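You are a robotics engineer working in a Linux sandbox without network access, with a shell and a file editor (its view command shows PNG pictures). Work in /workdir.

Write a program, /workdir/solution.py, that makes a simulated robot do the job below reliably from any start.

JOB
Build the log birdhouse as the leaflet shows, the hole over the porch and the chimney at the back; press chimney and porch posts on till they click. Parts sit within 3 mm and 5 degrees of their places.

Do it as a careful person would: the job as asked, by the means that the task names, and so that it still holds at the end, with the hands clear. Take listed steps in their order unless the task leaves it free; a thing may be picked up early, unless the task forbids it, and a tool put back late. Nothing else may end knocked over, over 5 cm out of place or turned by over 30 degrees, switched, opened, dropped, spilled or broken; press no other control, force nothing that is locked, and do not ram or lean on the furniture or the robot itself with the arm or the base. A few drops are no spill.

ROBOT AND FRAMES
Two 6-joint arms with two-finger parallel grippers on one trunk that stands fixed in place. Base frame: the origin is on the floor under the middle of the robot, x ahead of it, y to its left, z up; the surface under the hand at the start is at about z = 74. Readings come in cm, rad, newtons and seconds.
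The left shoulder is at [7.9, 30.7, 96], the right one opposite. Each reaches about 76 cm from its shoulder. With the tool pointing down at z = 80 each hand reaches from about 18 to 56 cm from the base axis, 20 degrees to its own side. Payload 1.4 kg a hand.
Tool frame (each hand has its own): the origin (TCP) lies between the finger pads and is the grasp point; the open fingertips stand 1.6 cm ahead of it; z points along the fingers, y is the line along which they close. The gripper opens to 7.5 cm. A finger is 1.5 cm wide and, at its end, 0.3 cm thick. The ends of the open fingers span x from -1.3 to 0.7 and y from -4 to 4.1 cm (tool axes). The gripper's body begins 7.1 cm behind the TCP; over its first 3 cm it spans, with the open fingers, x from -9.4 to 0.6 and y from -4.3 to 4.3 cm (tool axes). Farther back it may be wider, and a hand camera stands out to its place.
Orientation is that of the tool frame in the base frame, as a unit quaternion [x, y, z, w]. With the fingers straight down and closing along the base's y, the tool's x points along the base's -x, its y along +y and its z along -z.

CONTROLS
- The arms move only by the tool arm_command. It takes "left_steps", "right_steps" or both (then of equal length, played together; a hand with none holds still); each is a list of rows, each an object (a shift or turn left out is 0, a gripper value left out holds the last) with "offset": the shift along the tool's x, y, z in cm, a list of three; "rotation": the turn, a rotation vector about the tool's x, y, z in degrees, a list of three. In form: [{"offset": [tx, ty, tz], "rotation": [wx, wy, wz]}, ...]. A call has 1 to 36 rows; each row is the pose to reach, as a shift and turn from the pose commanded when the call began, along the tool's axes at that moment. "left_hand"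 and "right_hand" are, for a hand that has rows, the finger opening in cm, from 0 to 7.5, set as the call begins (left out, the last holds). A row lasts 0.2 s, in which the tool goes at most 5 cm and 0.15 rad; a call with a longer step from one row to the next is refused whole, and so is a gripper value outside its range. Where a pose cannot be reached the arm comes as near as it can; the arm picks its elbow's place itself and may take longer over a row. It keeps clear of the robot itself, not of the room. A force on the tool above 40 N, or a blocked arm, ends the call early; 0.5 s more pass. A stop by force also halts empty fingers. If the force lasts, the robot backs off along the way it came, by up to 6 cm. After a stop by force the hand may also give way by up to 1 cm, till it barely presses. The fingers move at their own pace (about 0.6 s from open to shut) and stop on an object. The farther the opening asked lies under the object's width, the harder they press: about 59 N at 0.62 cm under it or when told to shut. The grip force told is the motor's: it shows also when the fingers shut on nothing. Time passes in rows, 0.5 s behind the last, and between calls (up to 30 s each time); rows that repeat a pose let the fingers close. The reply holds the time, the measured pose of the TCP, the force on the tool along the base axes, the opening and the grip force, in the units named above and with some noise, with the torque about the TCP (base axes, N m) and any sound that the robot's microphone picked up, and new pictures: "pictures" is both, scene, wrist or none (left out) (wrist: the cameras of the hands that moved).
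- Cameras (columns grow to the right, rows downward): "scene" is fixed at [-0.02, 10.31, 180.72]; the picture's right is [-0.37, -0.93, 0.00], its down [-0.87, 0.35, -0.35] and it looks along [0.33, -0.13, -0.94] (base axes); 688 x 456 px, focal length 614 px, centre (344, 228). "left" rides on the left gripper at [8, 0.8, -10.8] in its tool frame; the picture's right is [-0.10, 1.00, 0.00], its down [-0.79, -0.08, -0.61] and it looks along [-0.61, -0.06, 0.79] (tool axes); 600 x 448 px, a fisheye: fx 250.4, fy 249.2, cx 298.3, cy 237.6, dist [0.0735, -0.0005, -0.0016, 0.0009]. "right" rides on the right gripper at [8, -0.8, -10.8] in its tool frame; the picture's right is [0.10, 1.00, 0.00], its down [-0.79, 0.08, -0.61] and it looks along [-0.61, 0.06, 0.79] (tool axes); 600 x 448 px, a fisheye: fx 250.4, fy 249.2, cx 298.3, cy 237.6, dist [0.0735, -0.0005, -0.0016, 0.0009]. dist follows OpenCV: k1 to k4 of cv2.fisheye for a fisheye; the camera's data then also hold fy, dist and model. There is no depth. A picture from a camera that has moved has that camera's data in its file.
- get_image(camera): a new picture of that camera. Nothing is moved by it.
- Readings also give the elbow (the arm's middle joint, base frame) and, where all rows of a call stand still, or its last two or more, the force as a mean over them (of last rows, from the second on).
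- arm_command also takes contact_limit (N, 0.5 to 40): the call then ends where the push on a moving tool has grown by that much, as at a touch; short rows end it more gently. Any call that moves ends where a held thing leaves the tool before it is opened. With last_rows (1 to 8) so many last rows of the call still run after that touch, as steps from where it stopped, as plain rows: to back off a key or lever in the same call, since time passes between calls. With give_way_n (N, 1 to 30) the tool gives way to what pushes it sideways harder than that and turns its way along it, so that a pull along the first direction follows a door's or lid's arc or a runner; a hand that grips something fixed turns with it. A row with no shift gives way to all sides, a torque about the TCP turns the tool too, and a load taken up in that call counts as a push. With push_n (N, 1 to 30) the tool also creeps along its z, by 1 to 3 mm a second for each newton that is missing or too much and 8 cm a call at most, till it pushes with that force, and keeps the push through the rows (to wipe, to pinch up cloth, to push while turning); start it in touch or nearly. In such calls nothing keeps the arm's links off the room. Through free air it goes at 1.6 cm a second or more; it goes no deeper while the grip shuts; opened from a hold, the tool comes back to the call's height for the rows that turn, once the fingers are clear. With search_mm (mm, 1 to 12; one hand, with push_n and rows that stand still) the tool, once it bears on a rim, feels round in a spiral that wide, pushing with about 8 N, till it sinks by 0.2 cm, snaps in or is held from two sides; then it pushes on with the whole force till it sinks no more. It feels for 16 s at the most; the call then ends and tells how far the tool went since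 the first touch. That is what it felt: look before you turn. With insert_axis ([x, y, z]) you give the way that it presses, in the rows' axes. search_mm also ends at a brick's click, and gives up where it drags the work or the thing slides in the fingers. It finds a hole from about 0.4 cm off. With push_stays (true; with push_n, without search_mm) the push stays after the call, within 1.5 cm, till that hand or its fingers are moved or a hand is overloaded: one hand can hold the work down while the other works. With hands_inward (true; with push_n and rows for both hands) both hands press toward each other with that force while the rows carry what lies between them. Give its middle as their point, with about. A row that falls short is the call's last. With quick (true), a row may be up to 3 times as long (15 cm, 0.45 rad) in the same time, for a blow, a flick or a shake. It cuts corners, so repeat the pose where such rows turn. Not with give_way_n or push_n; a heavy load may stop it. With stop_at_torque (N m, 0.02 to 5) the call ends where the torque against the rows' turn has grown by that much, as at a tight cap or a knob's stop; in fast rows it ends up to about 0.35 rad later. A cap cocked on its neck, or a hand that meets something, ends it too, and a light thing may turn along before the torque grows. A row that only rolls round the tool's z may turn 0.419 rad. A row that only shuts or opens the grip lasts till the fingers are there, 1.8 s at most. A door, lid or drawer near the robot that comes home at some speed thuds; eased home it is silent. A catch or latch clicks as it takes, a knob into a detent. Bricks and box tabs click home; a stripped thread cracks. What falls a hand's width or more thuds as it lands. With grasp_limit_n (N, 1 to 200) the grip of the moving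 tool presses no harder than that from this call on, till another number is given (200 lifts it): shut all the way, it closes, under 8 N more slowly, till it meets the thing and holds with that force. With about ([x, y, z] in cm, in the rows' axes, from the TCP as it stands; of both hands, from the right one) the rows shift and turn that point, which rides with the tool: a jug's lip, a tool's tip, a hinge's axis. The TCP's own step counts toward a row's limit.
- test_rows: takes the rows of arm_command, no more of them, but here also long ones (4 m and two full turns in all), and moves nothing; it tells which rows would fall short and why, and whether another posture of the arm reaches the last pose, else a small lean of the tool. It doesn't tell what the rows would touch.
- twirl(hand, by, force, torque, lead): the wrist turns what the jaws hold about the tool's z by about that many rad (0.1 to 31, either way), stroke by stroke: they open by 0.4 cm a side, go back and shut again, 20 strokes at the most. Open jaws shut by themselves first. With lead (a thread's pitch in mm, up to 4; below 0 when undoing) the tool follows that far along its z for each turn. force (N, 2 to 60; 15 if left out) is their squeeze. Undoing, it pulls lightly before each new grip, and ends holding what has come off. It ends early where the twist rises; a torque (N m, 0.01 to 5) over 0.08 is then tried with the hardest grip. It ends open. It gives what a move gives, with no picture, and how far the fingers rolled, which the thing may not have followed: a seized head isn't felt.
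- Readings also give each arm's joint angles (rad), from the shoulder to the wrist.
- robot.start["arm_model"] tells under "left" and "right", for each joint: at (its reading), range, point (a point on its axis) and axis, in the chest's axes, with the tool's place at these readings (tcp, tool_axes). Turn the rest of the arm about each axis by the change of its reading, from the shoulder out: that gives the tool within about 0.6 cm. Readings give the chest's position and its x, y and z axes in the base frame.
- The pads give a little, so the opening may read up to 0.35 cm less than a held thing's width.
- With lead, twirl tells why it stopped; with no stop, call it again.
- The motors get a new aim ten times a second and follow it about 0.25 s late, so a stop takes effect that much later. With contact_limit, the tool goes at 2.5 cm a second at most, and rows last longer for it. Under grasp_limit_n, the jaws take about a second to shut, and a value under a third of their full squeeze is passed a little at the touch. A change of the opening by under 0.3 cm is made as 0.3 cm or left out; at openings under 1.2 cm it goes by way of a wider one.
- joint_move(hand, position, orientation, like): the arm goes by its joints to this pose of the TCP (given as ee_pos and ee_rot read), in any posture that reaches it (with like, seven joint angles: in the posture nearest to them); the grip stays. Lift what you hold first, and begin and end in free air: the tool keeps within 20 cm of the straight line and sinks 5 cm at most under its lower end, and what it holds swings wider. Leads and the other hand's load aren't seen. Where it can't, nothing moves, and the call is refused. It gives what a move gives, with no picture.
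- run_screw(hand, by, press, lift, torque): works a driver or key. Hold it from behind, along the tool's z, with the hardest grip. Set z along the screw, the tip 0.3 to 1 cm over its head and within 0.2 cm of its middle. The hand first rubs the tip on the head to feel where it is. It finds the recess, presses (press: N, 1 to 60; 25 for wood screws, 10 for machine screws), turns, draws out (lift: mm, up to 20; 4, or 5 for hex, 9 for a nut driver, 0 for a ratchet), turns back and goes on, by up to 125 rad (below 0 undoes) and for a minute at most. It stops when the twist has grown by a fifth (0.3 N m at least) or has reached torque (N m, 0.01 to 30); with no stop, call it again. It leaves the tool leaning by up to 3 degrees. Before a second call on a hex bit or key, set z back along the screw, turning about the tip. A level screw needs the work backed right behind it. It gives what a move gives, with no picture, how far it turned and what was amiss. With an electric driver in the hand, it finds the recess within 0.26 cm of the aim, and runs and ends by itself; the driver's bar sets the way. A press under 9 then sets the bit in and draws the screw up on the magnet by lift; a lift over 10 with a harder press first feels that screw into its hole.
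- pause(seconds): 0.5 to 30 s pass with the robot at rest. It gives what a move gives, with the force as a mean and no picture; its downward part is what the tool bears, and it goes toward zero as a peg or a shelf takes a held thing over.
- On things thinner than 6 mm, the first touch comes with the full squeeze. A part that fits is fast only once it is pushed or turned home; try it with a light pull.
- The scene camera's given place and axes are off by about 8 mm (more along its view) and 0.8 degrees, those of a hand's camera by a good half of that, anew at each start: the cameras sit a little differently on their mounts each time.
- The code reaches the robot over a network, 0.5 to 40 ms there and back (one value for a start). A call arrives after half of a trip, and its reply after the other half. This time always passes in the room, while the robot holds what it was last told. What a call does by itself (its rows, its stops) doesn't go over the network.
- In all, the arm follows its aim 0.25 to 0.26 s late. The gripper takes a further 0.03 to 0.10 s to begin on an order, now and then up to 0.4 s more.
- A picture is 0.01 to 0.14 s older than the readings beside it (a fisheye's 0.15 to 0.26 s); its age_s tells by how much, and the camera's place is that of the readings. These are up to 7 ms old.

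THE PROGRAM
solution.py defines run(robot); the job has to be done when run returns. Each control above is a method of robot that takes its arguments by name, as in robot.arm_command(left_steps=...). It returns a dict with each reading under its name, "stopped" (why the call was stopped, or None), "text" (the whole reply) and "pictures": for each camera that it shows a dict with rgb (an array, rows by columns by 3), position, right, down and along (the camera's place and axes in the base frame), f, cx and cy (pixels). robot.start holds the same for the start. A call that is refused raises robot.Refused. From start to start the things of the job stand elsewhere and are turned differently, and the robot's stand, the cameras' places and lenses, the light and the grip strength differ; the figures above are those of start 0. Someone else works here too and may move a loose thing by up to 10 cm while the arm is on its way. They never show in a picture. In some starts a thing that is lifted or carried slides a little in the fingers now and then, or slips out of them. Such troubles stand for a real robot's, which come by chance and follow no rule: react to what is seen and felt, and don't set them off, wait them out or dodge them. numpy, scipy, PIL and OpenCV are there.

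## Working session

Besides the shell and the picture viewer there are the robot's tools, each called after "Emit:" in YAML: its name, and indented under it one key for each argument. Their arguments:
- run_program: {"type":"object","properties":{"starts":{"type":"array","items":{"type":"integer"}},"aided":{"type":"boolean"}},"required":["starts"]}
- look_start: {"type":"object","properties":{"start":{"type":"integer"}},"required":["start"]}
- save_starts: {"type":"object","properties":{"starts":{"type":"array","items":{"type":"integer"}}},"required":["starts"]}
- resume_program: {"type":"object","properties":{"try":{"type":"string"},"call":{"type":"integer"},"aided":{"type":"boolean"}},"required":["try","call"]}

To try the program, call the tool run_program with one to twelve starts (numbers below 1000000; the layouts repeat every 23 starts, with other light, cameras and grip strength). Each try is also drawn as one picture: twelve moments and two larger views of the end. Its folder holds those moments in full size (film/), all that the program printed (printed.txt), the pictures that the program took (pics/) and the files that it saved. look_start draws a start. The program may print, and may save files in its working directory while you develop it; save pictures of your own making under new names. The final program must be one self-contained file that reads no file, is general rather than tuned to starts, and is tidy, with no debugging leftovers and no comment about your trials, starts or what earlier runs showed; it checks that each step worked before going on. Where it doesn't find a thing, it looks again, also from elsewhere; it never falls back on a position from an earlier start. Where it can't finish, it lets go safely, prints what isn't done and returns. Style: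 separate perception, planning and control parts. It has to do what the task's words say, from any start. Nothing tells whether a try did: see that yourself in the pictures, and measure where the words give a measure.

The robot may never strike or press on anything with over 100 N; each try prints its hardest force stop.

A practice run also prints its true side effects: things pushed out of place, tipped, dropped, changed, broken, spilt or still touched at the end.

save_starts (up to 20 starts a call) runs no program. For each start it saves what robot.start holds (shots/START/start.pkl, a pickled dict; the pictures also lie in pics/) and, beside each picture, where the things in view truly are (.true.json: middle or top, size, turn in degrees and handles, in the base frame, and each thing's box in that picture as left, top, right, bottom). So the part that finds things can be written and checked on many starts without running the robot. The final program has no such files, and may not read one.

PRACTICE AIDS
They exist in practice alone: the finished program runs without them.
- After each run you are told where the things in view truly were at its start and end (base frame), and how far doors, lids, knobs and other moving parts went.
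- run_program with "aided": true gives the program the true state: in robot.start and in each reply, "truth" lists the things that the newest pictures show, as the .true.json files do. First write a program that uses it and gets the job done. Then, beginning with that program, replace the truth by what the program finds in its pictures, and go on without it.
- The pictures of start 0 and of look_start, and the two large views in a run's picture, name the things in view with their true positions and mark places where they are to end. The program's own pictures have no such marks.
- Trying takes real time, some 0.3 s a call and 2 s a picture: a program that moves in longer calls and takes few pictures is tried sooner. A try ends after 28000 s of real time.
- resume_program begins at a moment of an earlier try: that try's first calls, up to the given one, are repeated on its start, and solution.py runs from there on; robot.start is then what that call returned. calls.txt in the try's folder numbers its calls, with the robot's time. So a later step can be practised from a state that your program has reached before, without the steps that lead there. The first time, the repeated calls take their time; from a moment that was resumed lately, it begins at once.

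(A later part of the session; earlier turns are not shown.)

View /tmp/m2.png

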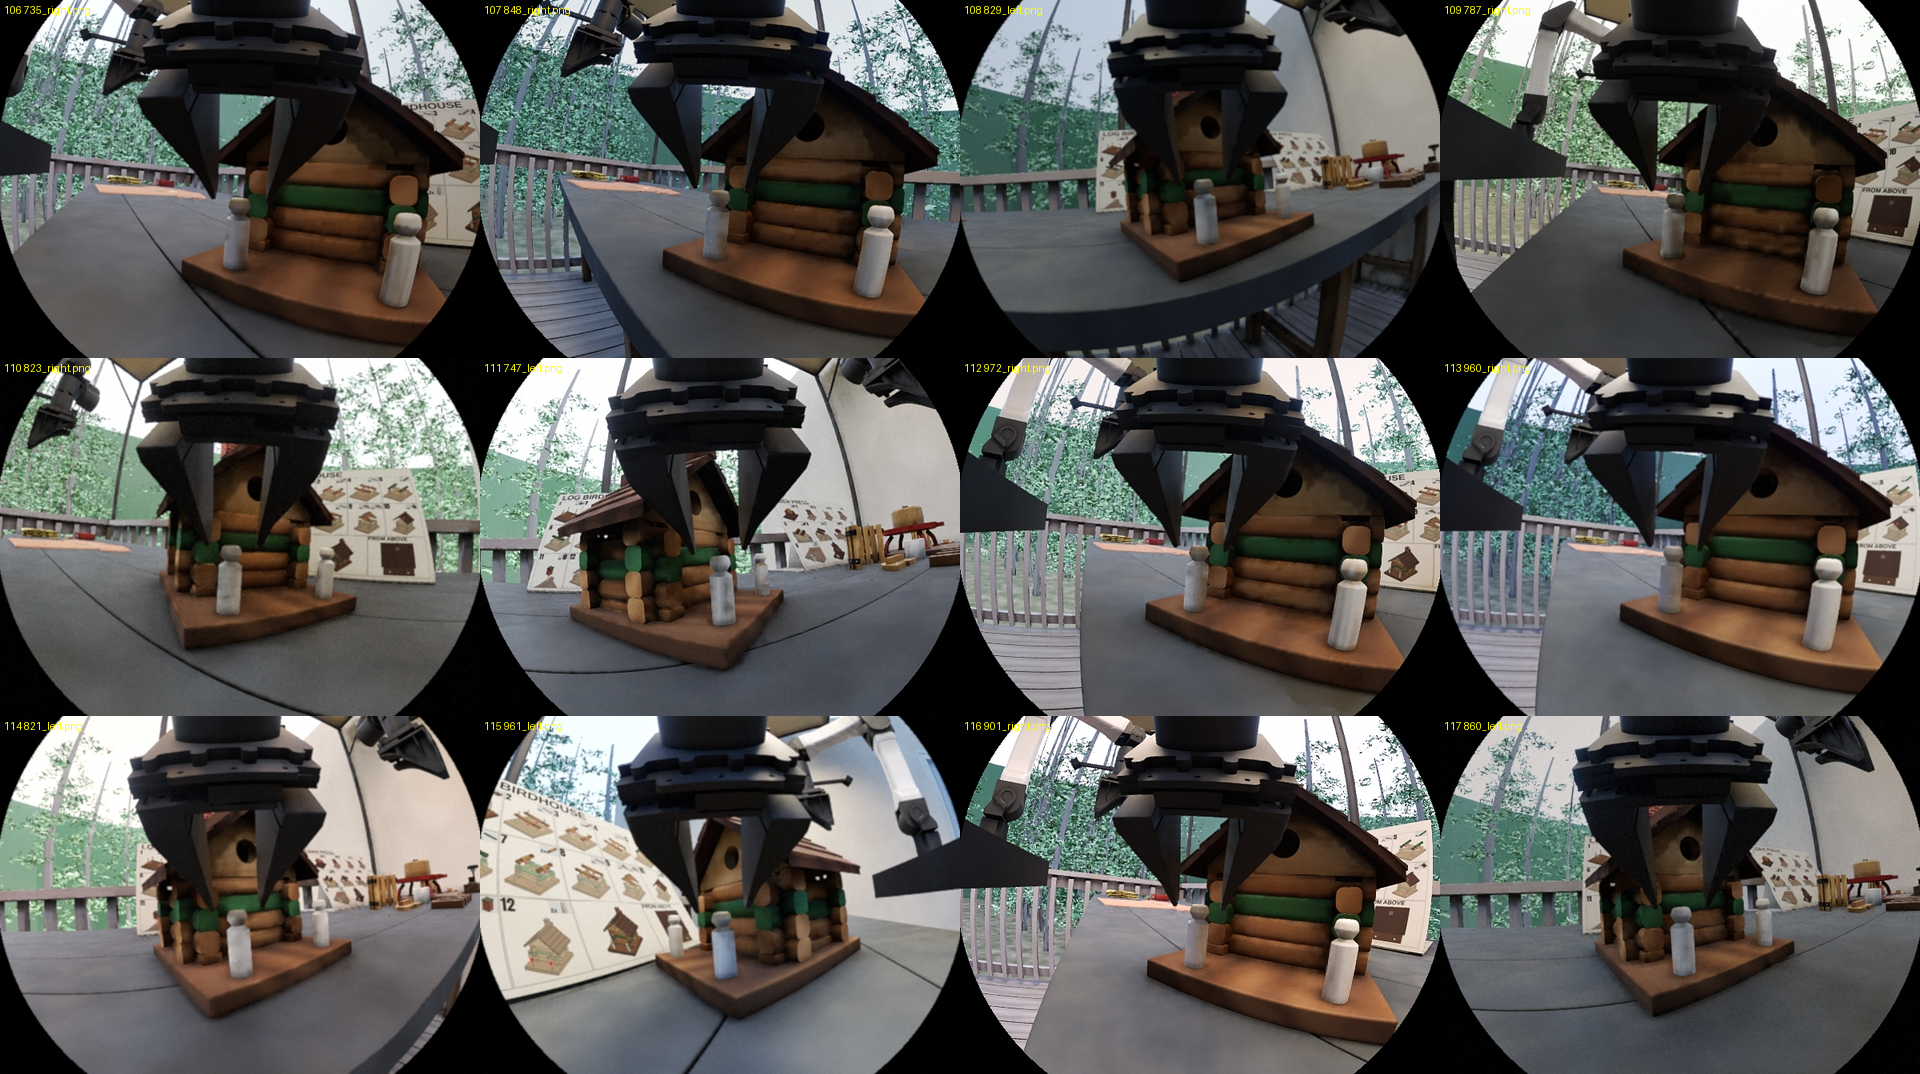

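Emit:
run_program:
  starts: [118,119,120,121,122,123,124,125,126,127,128]

```text
start 118: the program ran to its end; ended at 1066 s after 702 calls; force stops 0; side effects: none; picture: runs/063_start118/film.png
truly, at the start (base frame, cm): birdhouse floor middle [50.9, -14.1, 79.4], turned -82.0 degrees; long plain log middle [27.9, -10.8, 75.0], turned 93.0 degrees; long plain log middle [54.9, -1.3, 75.0], turned 2.0 degrees; short plain log middle [33.5, -30.5, 75.0], turned 12.0 degrees; short plain log middle [48.3, -30.8, 75.0], turned -6.0 degrees; long plain log middle [31.8, 3.5, 75.0], turned 14.0 degrees; long plain log middle [55.3, 5.4, 75.0], turned -3.0 degrees; short green log middle [32.5, -36.6, 75.0], turned -11.0 degrees; short green log middle [32.1, -52.9, 75.0], turned -9.0 degrees; long green log middle [35.4, 10.1, 75.0], turned 0.0 degrees; long green log middle [52.6, 15.6, 75.0], turned -9.0 degrees; short plain log middle [33.0, -41.5, 75.0], turned 0.0 degrees; short plain log middle [29.2, -46.4, 75.0], turned 165.0 degrees; long plain log middle [32.9, 15.1, 75.0], turned 2.0 degrees; long plain log middle [55.2, 9.7, 75.0], turned 2.0 degrees; gable with a hole middle [31.7, 19.7, 77.7], turned 1.0 degrees
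truly, at the end (base frame, cm): birdhouse floor middle [44.9, -14.0, 79.4], turned -82.0 degrees; long plain log middle [51.3, -13.0, 76.6], turned 98.0 degrees; long plain log middle [51.4, -13.0, 78.6], turned 98.0 degrees; short plain log middle [48.0, -19.1, 81.6], turned 8.0 degrees; short plain log middle [47.9, -19.1, 77.6], turned 8.0 degrees; long plain log middle [43.1, -14.2, 76.6], turned 98.0 degrees; long plain log middle [51.4, -13.1, 82.6], turned -83.0 degrees; short green log middle [47.9, -19.1, 79.6], turned 8.0 degrees; short green log middle [46.6, -8.2, 79.6], turned 8.0 degrees; long green log middle [51.4, -13.1, 80.6], turned 98.0 degrees; long green log middle [43.1, -14.2, 80.6], turned -82.0 degrees; short plain log middle [46.5, -8.2, 77.6], turned 8.0 degrees; short plain log middle [46.5, -8.2, 81.6], turned -172.0 degrees; long plain log middle [43.1, -14.2, 82.6], turned 98.0 degrees; long plain log middle [43.1, -14.2, 78.6], turned -82.0 degrees; gable with a hole middle [43.1, -14.2, 87.2], turned 98.0 degrees
The birdhouse is built.

start 119: the program ran to its end; ended at 1065 s after 705 calls; force stops 0; side effects: none; picture: runs/063_start119/film.png
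truly, at the start (base frame, cm): birdhouse floor middle [53.6, 2.3, 79.4], turned -101.0 degrees; long plain log middle [39.3, 15.7, 75.0], turned 5.0 degrees; long plain log middle [56.5, 15.4, 75.0], turned -3.0 degrees; short plain log middle [33.4, -0.9, 75.0], turned -82.0 degrees; short plain log middle [37.7, -14.5, 75.0], turned 17.0 degrees; long plain log middle [36.7, 20.1, 75.0], turned 1.0 degrees; long plain log middle [56.9, 20.6, 75.0], turned -2.0 degrees; short green log middle [37.1, -22.3, 75.0], turned 2.0 degrees; short green log middle [35.9, -39.7, 75.0], turned 15.0 degrees; long green log middle [39.7, 25.5, 75.0], turned 9.0 degrees; long green log middle [61.5, 29.4, 75.0], turned 3.0 degrees; short plain log middle [36.6, -26.8, 75.0], turned -5.0 degrees; short plain log middle [35.4, -32.6, 75.0], turned 0.0 degrees; long plain log middle [41.3, 31.8, 75.0], turned -5.0 degrees; long plain log middle [57.5, 25.5, 75.0], turned 0.0 degrees; gable with a hole middle [41.2, 36.5, 77.7], turned 4.0 degrees
truly, at the end (base frame, cm): birdhouse floor middle [43.7, 2.8, 79.4], turned -100.0 degrees; long plain log middle [41.9, 3.1, 76.6], turned -100.0 degrees; short plain log middle [45.2, -3.0, 77.6], turned 171.0 degrees; short plain log middle [46.9, 7.8, 77.6], turned -9.0 degrees; long plain log middle [42.0, 3.1, 78.6], turned -100.0 degrees; long plain log middle [50.2, 1.7, 78.6], turned -100.0 degrees; short green log middle [45.1, -3.0, 79.6], turned -10.0 degrees; short green log middle [47.0, 7.9, 79.6], turned -10.0 degrees; long green log middle [50.2, 1.7, 80.6], turned -100.0 degrees; long green log middle [41.9, 3.1, 80.6], turned -100.0 degrees; short plain log middle [45.1, -3.0, 81.6], turned -10.0 degrees; short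 plain log middle [47.0, 7.9, 81.6], turned -10.0 degrees; long plain log middle [42.0, 3.1, 82.6], turned -100.0 degrees; long plain log middle [50.2, 1.7, 76.6], turned -100.0 degrees; gable with a hole middle [42.0, 3.2, 87.2], turned -100.0 degrees; plain gable middle [50.3, 1.6, 87.2], turned -100.0 degrees
Setback: the house does not look as expected.
The birdhouse is built.

start 120: the program ran to its end; ended at 1508 s after 1020 calls; force stops 0; side effects: none; picture: runs/063_start120/film.png
truly, at the start (base frame, cm): birdhouse floor middle [47.5, -7.0, 79.4], turned -81.0 degrees; long plain log middle [39.9, 6.6, 75.0], turned -3.0 degrees; long plain log middle [65.6, -6.9, 75.0], turned 71.0 degrees; short plain log middle [37.6, -23.8, 75.0], turned 1.0 degrees; short plain log middle [35.0, -28.1, 75.0], turned 180.0 degrees; long plain log middle [39.5, 10.5, 75.0], turned 0.0 degrees; long plain log middle [60.7, 9.6, 75.0], turned -8.0 degrees; short green log middle [38.0, -31.5, 75.0], turned 0.0 degrees; short green log middle [35.7, -46.5, 75.0], turned -4.0 degrees; long green log middle [43.2, 15.6, 75.0], turned 1.0 degrees; long green log middle [57.5, 20.5, 75.0], turned 0.0 degrees; short plain log middle [37.0, -35.9, 75.0], turned -1.0 degrees; short plain log middle [35.2, -42.1, 75.0], turned -4.0 degrees; long plain log middle [37.5, 20.1, 75.0], turned 3.0 degrees; long plain log middle [61.4, 15.8, 75.0], turned 171.0 degrees; gable with a hole middle [43.3, 25.6, 77.7], turned 10.0 degrees
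truly, at the end (base frame, cm): birdhouse floor middle [38.0, -3.8, 79.4], turned -35.0 degrees; long plain log middle [41.8, 1.6, 78.6], turned -36.0 degrees; long plain log middle [37.0, -5.3, 82.6], turned 144.0 degrees; short plain log middle [43.9, -5.0, 77.6], turned 54.0 degrees; short plain log middle [34.9, 1.4, 81.6], turned -125.0 degrees; long plain log middle [41.8, 1.6, 76.6], turned -35.0 degrees; long plain log middle [41.8, 1.7, 82.6], turned -35.0 degrees; short green log middle [35.0, 1.4, 79.6], turned 55.0 degrees; short green log middle [43.8, -5.0, 79.6], turned 55.0 degrees; long green log middle [41.8, 1.6, 80.6], turned -36.0 degrees; long green log middle [36.9, -5.3, 80.6], turned -36.0 degrees; short plain log middle [34.9, 1.3, 77.6], turned 54.0 degrees; short plain log middle [43.8, -5.0, 81.6], turned 55.0 degrees; long plain log middle [36.9, -5.3, 76.6], turned -35.0 degrees; long plain log middle [36.9, -5.2, 78.6], turned 145.0 degrees; gable with a hole middle [36.8, -5.2, 87.2], turned -35.0 degrees
Setback: a long plain log is not where it was.
Setback: a long plain log is not where it was.
Setback: the left hand has no clear way.
Setback: the left hand has no clear way.
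Setback: a porch post is not where it was.
The birdhouse is built.

start 121: the program ran to its end; ended at 1101 s after 763 calls; force stops 0; side effects: none; picture: runs/063_start121/film.png
truly, at the start (base frame, cm): birdhouse floor middle [54.1, 7.4, 79.4], turned -100.0 degrees; long plain log middle [35.6, 11.6, 75.0], turned -68.0 degrees; long plain log middle [59.9, 20.3, 75.0], turned -3.0 degrees; short plain log middle [36.9, -6.9, 75.0], turned -7.0 degrees; short plain log middle [38.0, -12.2, 75.0], turned -5.0 degrees; long plain log middle [39.5, 24.7, 75.0], turned -5.0 degrees; long plain log middle [59.6, 25.1, 75.0], turned -5.0 degrees; short green log middle [38.5, -17.1, 75.0], turned 5.0 degrees; short green log middle [37.9, -33.4, 75.0], turned 12.0 degrees; long green log middle [40.1, 30.0, 75.0], turned 1.0 degrees; long green log middle [60.2, 34.4, 75.0], turned -1.0 degrees; short plain log middle [35.5, -22.2, 75.0], turned -2.0 degrees; short plain log middle [35.9, -26.8, 75.0], turned -6.0 degrees; long plain log middle [38.6, 34.2, 75.0], turned 3.0 degrees; long plain log middle [57.5, 30.5, 75.0], turned 0.0 degrees; gable with a hole middle [47.1, 40.2, 77.7], turned -8.0 degrees
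truly, at the end (base frame, cm): birdhouse floor middle [52.5, 2.8, 79.4], turned -52.0 degrees; long plain log middle [51.1, 1.7, 78.6], turned -53.0 degrees; short plain log middle [51.1, 8.6, 77.6], turned 38.0 degrees; short plain log middle [57.8, -0.1, 77.6], turned 38.0 degrees; long plain log middle [57.8, 6.9, 82.6], turned -52.0 degrees; long plain log middle [51.1, 1.7, 76.6], turned -53.0 degrees; short green log middle [57.7, -0.1, 79.6], turned 38.0 degrees; short green log middle [51.1, 8.6, 79.6], turned 38.0 degrees; long green log middle [51.1, 1.6, 80.6], turned -53.0 degrees; short plain log middle [57.8, -0.1, 81.6], turned 38.0 degrees; short plain log middle [51.0, 8.6, 81.6], turned 37.0 degrees; long plain log middle [51.1, 1.7, 82.6], turned -52.0 degrees; gable with a hole middle [51.1, 1.8, 87.2], turned -53.0 degrees; birdhouse roof middle [54.5, 4.4, 88.7], turned -53.0 degrees; porch post middle [49.4, -5.9, 78.0], turned 162.0 degrees; porch post middle [43.3, 2.0, 78.0], turned -144.0 degrees
Setback: the porch post has slid too far in the hand.
The birdhouse is built.

start 122: the program ran to its end; ended at 1210 s after 808 calls; force stops 0; side effects: none; picture: runs/063_start122/film.png
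truly, at the start (base frame, cm): birdhouse floor middle [53.5, -5.8, 79.4], turned -95.0 degrees; long plain log middle [33.7, 0.6, 75.0], turned -89.0 degrees; long plain log middle [54.7, 8.4, 75.0], turned -12.0 degrees; short plain log middle [32.2, -12.1, 75.0], turned 1.0 degrees; short plain log middle [30.4, -19.5, 75.0], turned 10.0 degrees; long plain log middle [24.5, 9.0, 75.0], turned 85.0 degrees; long plain log middle [54.9, 15.2, 75.0], turned -3.0 degrees; short green log middle [34.3, -24.9, 75.0], turned -2.0 degrees; short green log middle [34.4, -42.3, 75.0], turned 21.0 degrees; long green log middle [32.7, 20.6, 75.0], turned 8.0 degrees; long green log middle [55.9, 25.7, 75.0], turned -8.0 degrees; short plain log middle [31.6, -30.9, 75.0], turned -6.0 degrees; short plain log middle [31.3, -36.0, 75.0], turned 2.0 degrees; long plain log middle [34.5, 25.5, 75.0], turned 0.0 degrees; long plain log middle [55.7, 20.0, 75.0], turned 6.0 degrees; gable with a hole middle [34.3, 30.9, 77.7], turned -15.0 degrees
truly, at the end (base frame, cm): birdhouse floor middle [43.8, -4.2, 79.4], turned -73.0 degrees; long plain log middle [50.1, -2.2, 78.6], turned -73.0 degrees; short plain log middle [47.7, -8.7, 77.6], turned 17.0 degrees; short plain log middle [44.4, 1.8, 77.6], turned 17.0 degrees; long plain log middle [50.2, -2.3, 76.6], turned 107.0 degrees; long plain log middle [42.1, -4.8, 82.6], turned -72.0 degrees; short green log middle [47.7, -8.8, 79.6], turned 17.0 degrees; short green log middle [44.4, 1.8, 79.6], turned 17.0 degrees; long green log middle [42.1, -4.8, 80.6], turned -73.0 degrees; short plain log middle [44.5, 1.8, 81.6], turned 17.0 degrees; short plain log middle [47.7, -8.8, 81.6], turned 17.0 degrees; long plain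 log middle [42.1, -4.8, 78.6], turned -73.0 degrees; long plain log middle [42.0, -4.8, 76.6], turned -73.0 degrees; gable with a hole middle [42.1, -4.7, 87.2], turned -73.0 degrees; birdhouse roof middle [46.0, -3.5, 88.7], turned -73.0 degrees; porch post middle [37.8, -11.3, 78.0], turned -124.0 degrees
Setback: a short plain log is not where it was.
Setback: the chimney lies otherwise than planned for.
The birdhouse is built.

start 123: the program ran to its end; ended at 1248 s after 830 calls; force stops 0; side effects: none; picture: runs/063_start123/film.png
truly, at the start (base frame, cm): birdhouse floor middle [54.2, -11.4, 79.4], turned -74.0 degrees; long plain log middle [34.7, -0.3, 75.0], turned 76.0 degrees; long plain log middle [51.1, 3.7, 75.0], turned 9.0 degrees; short plain log middle [37.6, -16.8, 75.0], turned 79.0 degrees; short plain log middle [40.8, -27.1, 75.0], turned 4.0 degrees; long plain log middle [39.4, 10.5, 75.0], turned 4.0 degrees; long plain log middle [59.4, 8.9, 75.0], turned 1.0 degrees; short green log middle [35.5, -32.7, 75.0], turned 1.0 degrees; short green log middle [36.9, -47.8, 75.0], turned -16.0 degrees; long green log middle [39.7, 15.4, 75.0], turned 2.0 degrees; long green log middle [60.9, 20.8, 75.0], turned 1.0 degrees; short plain log middle [38.5, -37.0, 75.0], turned -5.0 degrees; short plain log middle [35.7, -42.0, 75.0], turned -3.0 degrees; long plain log middle [41.9, 20.7, 75.0], turned 5.0 degrees; long plain log middle [60.5, 13.7, 75.0], turned 2.0 degrees; gable with a hole middle [39.9, 26.1, 77.7], turned 8.0 degrees
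truly, at the end (base frame, cm): birdhouse floor middle [42.0, -9.8, 79.4], turned -74.0 degrees; long plain log middle [48.4, -7.9, 78.6], turned 106.0 degrees; long plain log middle [40.3, -10.2, 78.6], turned -74.0 degrees; short plain log middle [42.7, -3.8, 77.6], turned 16.0 degrees; short plain log middle [45.8, -14.3, 77.6], turned 16.0 degrees; long plain log middle [48.4, -8.0, 76.6], turned 106.0 degrees; long plain log middle [40.2, -10.2, 82.6], turned -74.0 degrees; short green log middle [45.8, -14.4, 79.6], turned 16.0 degrees; short green log middle [42.9, -3.8, 79.6], turned 16.0 degrees; long green log middle [48.4, -7.9, 80.6], turned -74.0 degrees; long green log middle [40.3, -10.2, 80.6], turned -74.0 degrees; short plain log middle [45.9, -14.3, 81.6], turned 16.0 degrees; short plain log middle [42.8, -3.8, 81.6], turned 16.0 degrees; long plain log middle [40.3, -10.3, 76.6], turned -74.0 degrees; long plain log middle [48.4, -7.9, 82.6], turned -74.0 degrees; gable with a hole middle [40.3, -10.3, 87.2], turned -74.0 degrees
Setback: the house does not look as expected.
Setback: the porch post did not stay where it was put.
The birdhouse is built.

start 124: the program ran to its end; ended at 1138 s after 750 calls; force stops 0; side effects: none; picture: runs/063_start124/film.png
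truly, at the start (base frame, cm): birdhouse floor middle [49.5, -8.2, 79.4], turned -91.0 degrees; long plain log middle [32.7, 3.3, 75.0], turned -99.0 degrees; long plain log middle [56.7, 7.9, 75.0], turned -17.0 degrees; short plain log middle [25.9, -8.1, 75.0], turned 110.0 degrees; short plain log middle [32.1, -22.0, 75.0], turned -3.0 degrees; long plain log middle [34.8, 15.6, 75.0], turned 5.0 degrees; long plain log middle [54.1, 14.7, 75.0], turned -5.0 degrees; short green log middle [33.0, -26.5, 75.0], turned 0.0 degrees; short green log middle [35.8, -42.8, 75.0], turned -1.0 degrees; long green log middle [35.3, 21.8, 75.0], turned 1.0 degrees; long green log middle [53.0, 25.5, 75.0], turned 1.0 degrees; short plain log middle [35.3, -30.6, 75.0], turned 179.0 degrees; short plain log middle [31.3, -36.5, 75.0], turned 9.0 degrees; long plain log middle [35.0, 28.6, 75.0], turned -9.0 degrees; long plain log middle [56.3, 19.9, 75.0], turned -1.0 degrees; gable with a hole middle [33.0, 35.1, 77.7], turned -13.0 degrees
truly, at the end (base frame, cm): birdhouse floor middle [46.7, -7.9, 79.4], turned -56.0 degrees; long plain log middle [45.3, -8.8, 76.6], turned -56.0 degrees; long plain log middle [45.2, -8.9, 78.6], turned -56.0 degrees; short plain log middle [45.6, -2.0, 81.6], turned 34.0 degrees; short plain log middle [45.7, -2.0, 77.6], turned 34.0 degrees; long plain log middle [52.1, -4.2, 82.6], turned -56.0 degrees; short green log middle [51.7, -11.1, 79.6], turned 34.0 degrees; short green log middle [45.6, -2.0, 79.6], turned 35.0 degrees; long green log middle [45.2, -8.9, 80.6], turned -56.0 degrees; long green log middle [52.2, -4.2, 80.6], turned -56.0 degrees; short plain log middle [51.8, -11.1, 77.6], turned -146.0 degrees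; short plain log middle [51.7, -11.1, 81.6], turned 34.0 degrees; long plain log middle [45.2, -8.9, 82.6], turned -56.0 degrees; gable with a hole middle [45.3, -9.0, 87.2], turned -55.0 degrees; birdhouse roof middle [48.7, -6.7, 88.7], turned -56.0 degrees; porch post middle [43.1, -16.4, 78.0], turned 144.0 degrees
The birdhouse is built.

start 125: the program ran to its end; ended at 1192 s after 821 calls; force stops 0; side effects: none; picture: runs/063_start125/film.png
truly, at the start (base frame, cm): birdhouse floor middle [51.7, -5.4, 79.4], turned 2.0 degrees; long plain log middle [33.5, 9.2, 75.0], turned -7.0 degrees; long plain log middle [51.0, 10.7, 75.0], turned -2.0 degrees; short plain log middle [32.7, -9.9, 75.0], turned -80.0 degrees; short plain log middle [30.8, -20.6, 75.0], turned 3.0 degrees; long plain log middle [34.5, 15.5, 75.0], turned 0.0 degrees; long plain log middle [52.5, 15.5, 75.0], turned 0.0 degrees; short green log middle [30.7, -27.5, 75.0], turned -3.0 degrees; short green log middle [32.5, -46.9, 75.0], turned 6.0 degrees; long green log middle [34.5, 20.5, 75.0], turned 0.0 degrees; long green log middle [54.3, 26.5, 75.0], turned 2.0 degrees; short plain log middle [30.3, -31.8, 75.0], turned -1.0 degrees; short plain log middle [30.5, -39.2, 75.0], turned 18.0 degrees; long plain log middle [36.5, 25.1, 75.0], turned -3.0 degrees; long plain log middle [51.9, 19.9, 75.0], turned -3.0 degrees; gable with a hole middle [35.5, 31.3, 77.7], turned 15.0 degrees
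truly, at the end (base frame, cm): birdhouse floor middle [43.8, -5.3, 79.4], turned -68.0 degrees; short plain log middle [48.0, -9.5, 77.6], turned -159.0 degrees; short plain log middle [44.0, 0.7, 77.6], turned 22.0 degrees; long plain log middle [42.2, -5.9, 82.6], turned -69.0 degrees; long plain log middle [42.1, -6.0, 76.6], turned -69.0 degrees; short green log middle [48.0, -9.5, 79.6], turned 22.0 degrees; short green log middle [44.0, 0.7, 79.6], turned 21.0 degrees; long green log middle [42.1, -5.9, 80.6], turned -68.0 degrees; long green log middle [50.0, -2.9, 80.6], turned -68.0 degrees; short plain log middle [48.1, -9.5, 81.6], turned 22.0 degrees; short plain log middle [44.0, 0.8, 81.6], turned 22.0 degrees; long plain log middle [42.1, -5.9, 78.6], turned -68.0 degrees; long plain log middle [50.0, -2.8, 76.6], turned -68.0 degrees; gable with a hole middle [42.1, -5.8, 87.2], turned -69.0 degrees; plain gable middle [50.1, -2.9, 87.2], turned -69.0 degrees; birdhouse roof middle [46.2, -4.3, 88.7], turned -69.0 degrees
Setback: the left arm stopped: stopped in row 15 (left hand): the held thing left the tool; the commanded pose is now the measured one.
Setback: the house does not look as expected.
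Setback: the porch post does not click and needs a new grip.
The birdhouse is built.

start 126: the program ran to its end; ended at 1052 s after 709 calls; force stops 0; side effects: none; picture: runs/063_start126/film.png
truly, at the start (base frame, cm): birdhouse floor middle [56.0, -6.2, 79.4], turned 8.0 degrees; long plain log middle [39.0, 8.6, 75.0], turned 1.0 degrees; long plain log middle [57.8, 9.6, 75.0], turned -8.0 degrees; short plain log middle [34.2, -15.3, 75.0], turned -176.0 degrees; short plain log middle [38.9, -22.1, 75.0], turned -5.0 degrees; long plain log middle [40.2, 14.8, 75.0], turned 0.0 degrees; long plain log middle [57.4, 15.1, 75.0], turned 3.0 degrees; short green log middle [38.7, -27.8, 75.0], turned 1.0 degrees; short green log middle [38.7, -41.0, 75.0], turned 3.0 degrees; long green log middle [38.7, 19.3, 75.0], turned -3.0 degrees; long green log middle [58.8, 24.9, 75.0], turned 0.0 degrees; short plain log middle [37.7, -32.5, 75.0], turned -3.0 degrees; short plain log middle [38.8, -36.5, 75.0], turned 0.0 degrees; long plain log middle [37.3, 25.0, 75.0], turned -3.0 degrees; long plain log middle [57.9, 21.1, 75.0], turned 1.0 degrees; gable with a hole middle [39.1, 29.8, 77.7], turned -3.0 degrees
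truly, at the end (base frame, cm): birdhouse floor middle [49.7, -4.6, 79.4], turned -50.0 degrees; long plain log middle [54.7, -0.3, 82.6], turned -50.0 degrees; long plain log middle [48.3, -5.9, 78.6], turned -50.0 degrees; short plain log middle [48.0, 1.1, 81.6], turned -140.0 degrees; short plain log middle [55.0, -7.4, 77.6], turned 40.0 degrees; long plain log middle [48.2, -5.8, 76.6], turned -50.0 degrees; long plain log middle [54.8, -0.4, 78.6], turned -50.0 degrees; short green log middle [55.0, -7.4, 79.6], turned 40.0 degrees; short green log middle [47.9, 1.1, 79.6], turned 40.0 degrees; long green log middle [48.3, -5.8, 80.6], turned -50.0 degrees; long green log middle [54.7, -0.4, 80.6], turned -50.0 degrees; short plain log middle [55.1, -7.3, 81.6], turned 40.0 degrees; short plain log middle [48.0, 1.2, 77.6], turned 40.0 degrees; long plain log middle [48.3, -5.8, 82.6], turned -49.0 degrees; long plain log middle [54.7, -0.4, 76.6], turned -50.0 degrees; gable with a hole middle [48.3, -5.8, 87.2], turned -50.0 degrees
Setback: the chimney lies otherwise than planned for.
Setback: the left arm stopped: stopped in row 12 (left hand): the held thing left the tool; the commanded pose is now the measured one.
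The birdhouse is built.

start 127: the program ran to its end; ended at 1628 s after 1119 calls; force stops 0; side effects: none; picture: runs/063_start127/film.png
truly, at the start (base frame, cm): birdhouse floor middle [48.2, -4.0, 79.4], turned -85.0 degrees; long plain log middle [32.7, 10.6, 75.0], turned 3.0 degrees; long plain log middle [53.2, 9.4, 75.0], turned -5.0 degrees; short plain log middle [31.1, -5.1, 75.0], turned 56.0 degrees; short plain log middle [32.8, -17.9, 75.0], turned 9.0 degrees; long plain log middle [32.6, 15.4, 75.0], turned -2.0 degrees; long plain log middle [50.9, 15.4, 75.0], turned 5.0 degrees; short green log middle [31.2, -24.3, 75.0], turned -6.0 degrees; short green log middle [42.3, -42.3, 75.0], turned 179.0 degrees; long green log middle [33.5, 20.3, 75.0], turned 0.0 degrees; long green log middle [52.4, 26.2, 75.0], turned 2.0 degrees; short plain log middle [32.9, -30.7, 75.0], turned 13.0 degrees; short plain log middle [32.1, -36.0, 75.0], turned 0.0 degrees; long plain log middle [34.5, 25.5, 75.0], turned 0.0 degrees; long plain log middle [54.2, 20.1, 75.0], turned -3.0 degrees; gable with a hole middle [34.2, 30.1, 77.7], turned -7.0 degrees
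truly, at the end (base frame, cm): birdhouse floor middle [44.6, -4.3, 79.4], turned -75.0 degrees; long plain log middle [43.0, -4.7, 78.6], turned -75.0 degrees; long plain log middle [51.0, -2.5, 78.6], turned -75.0 degrees; short plain log middle [45.5, 1.6, 77.6], turned 15.0 degrees; short plain log middle [48.4, -8.9, 77.6], turned 16.0 degrees; long plain log middle [42.9, -4.8, 76.6], turned -75.0 degrees; short green log middle [48.5, -8.9, 79.6], turned 15.0 degrees; short green log middle [45.5, 1.8, 79.6], turned -165.0 degrees; long green log middle [42.9, -4.8, 80.6], turned 105.0 degrees; short plain log middle [48.4, -8.9, 81.6], turned 15.0 degrees; short plain log middle [45.5, 1.7, 81.6], turned 15.0 degrees; long plain log middle [42.9, -4.8, 82.6], turned -75.0 degrees; long plain log middle [51.0, -2.5, 76.6], turned -75.0 degrees; gable with a hole middle [42.9, -4.7, 87.2], turned -75.0 degrees; plain gable middle [51.0, -2.6, 87.2], turned -75.0 degrees; birdhouse roof middle [47.0, -3.6, 88.7], turned -75.0 degrees
Setback: a long green log is not where it was.
Setback: a long green log is not where it was.
Setback: a long green log is not where it was.
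Setback: a long green log is not where it was.
Setback: a long green log is not where it was.
Setback: a long green log is not where it was.
Setback: the left arm stopped: stopped in row 5 (left hand): the held thing left the tool; the commanded pose is now the measured one.
Setback: a long green log is not where it was.
Setback: a long green log is not where it was.
Setback: a long green log is not where it was.
Setback: the left arm stopped: stopped in row 1 (left hand): the held thing left the tool; the commanded pose is now the measured one.
Setback: the right arm stopped: stopped in row 5 (right hand): the held thing left the tool; the commanded pose is now the measured one.
Setback: the chimney has slid too far in the hand.
Setback: the chimney lies otherwise than planned for.
Setback: the chimney lies otherwise than planned for.
Setback: the chimney lies otherwise than planned for.
The birdhouse is built.

start 128: the program ran to its end; ended at 1112 s after 755 calls; force stops 0; side effects: none; picture: runs/063_start128/film.png
truly, at the start (base frame, cm): birdhouse floor middle [56.0, -12.5, 79.4], turned 99.0 degrees; long plain log middle [36.2, -9.2, 75.0], turned -39.0 degrees; long plain log middle [53.6, 0.5, 75.0], turned 0.0 degrees; short plain log middle [36.2, -24.1, 75.0], turned 153.0 degrees; short plain log middle [35.5, -31.6, 75.0], turned -8.0 degrees; long plain log middle [38.4, 5.8, 75.0], turned 2.0 degrees; long plain log middle [56.2, 5.9, 75.0], turned 7.0 degrees; short green log middle [40.0, -37.5, 75.0], turned -3.0 degrees; short green log middle [35.8, -52.8, 75.0], turned 7.0 degrees; long green log middle [39.1, 10.8, 75.0], turned -5.0 degrees; long green log middle [63.4, 16.8, 75.0], turned -7.0 degrees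; short plain log middle [37.1, -42.1, 75.0], turned 0.0 degrees; short plain log middle [36.4, -45.8, 75.0], turned -2.0 degrees; long plain log middle [40.4, 15.3, 75.0], turned -2.0 degrees; long plain log middle [59.3, 10.7, 75.0], turned -1.0 degrees; gable with a hole middle [40.9, 25.6, 77.7], turned -28.0 degrees
truly, at the end (base frame, cm): birdhouse floor middle [41.6, -8.6, 79.4], turned 146.0 degrees; long plain log middle [42.6, -7.2, 78.6], turned -35.0 degrees; long plain log middle [37.9, -14.0, 82.6], turned -34.0 degrees; short plain log middle [44.8, -13.7, 81.6], turned -124.0 degrees; short plain log middle [35.7, -7.5, 81.6], turned 56.0 degrees; long plain log middle [42.6, -7.1, 76.6], turned -34.0 degrees; long plain log middle [42.6, -7.2, 82.6], turned -34.0 degrees; short green log middle [35.7, -7.5, 79.6], turned 56.0 degrees; short green log middle [44.8, -13.7, 79.6], turned 56.0 degrees; long green log middle [37.9, -14.1, 80.6], turned -35.0 degrees; long green log middle [42.5, -7.1, 80.6], turned -34.0 degrees; short plain log middle [35.7, -7.5, 77.6], turned 56.0 degrees; short plain log middle [44.8, -13.7, 77.6], turned 56.0 degrees; long plain log middle [37.9, -14.1, 76.6], turned -34.0 degrees; long plain log middle [37.8, -14.0, 78.6], turned -34.0 degrees; gable with a hole middle [42.7, -7.2, 87.2], turned -34.0 degrees
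Setback: a long plain log is not where it was.
Setback: the porch post did not stay where it was put.
Setback: the house does not look as expected.
Setback: the house does not look as expected.
The birdhouse is built.
```

```bash
cd /workdir && ./py finals.py 063_start118 44.9 -14.0 -82 063_start119 43.7 2.8 -100 063_start120 38.0 -3.8 -35 063_start121 52.5 2.8 -52 063_start122 43.8 -4.2 -73 063_start123 42.0 -9.8 -74 063_start124 46.7 -7.9 -56 063_start125 43.8 -5.3 -68 063_start126 49.7 -4.6 -50 063_start127 44.6 -4.3 -75 063_start128 41.6 -8.6 146
python3 - <<'E'
from PIL import Image, ImageDraw
import glob
runs=sorted(glob.glob('runs/063_start1*'))
W,H=480,358
M=Image.new('RGB',(W*4,H*3))
for i,r in enumerate(runs):
    fs=sorted(glob.glob(r+'/pics/*t.png'),key=lambda f:int(f.split('/')[-1].split('_')[0]))
    im=Image.open(fs[-1]).convert('RGB').rotate(180).resize((W,H),Image.LANCZOS)
    ImageDraw.Draw(im).text((4,4),r[-3:]+' '+fs[-1].split('/')[-1],fill=(255,255,0))
    M.paste(im,((i%4)*W,(i//4)*H))
M.save('/tmp/m2.png')
W,H=480,360
M=Image.new('RGB',(W*4,H*3))
for i,r in enumerate(runs):
    f=sorted(glob.glob(r+'/film/11_*'))[0]
    im=Image.open(f).convert('RGB').crop((170,40,490,280)).resize((W,H),Image.LANCZOS)
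    ImageDraw.Draw(im).text((4,4),r[-3:],fill=(255,255,0))
    M.paste(im,((i%4)*W,(i//4)*H))
M.save('/tmp/m3.png')
E
```

```text
(no output)
```

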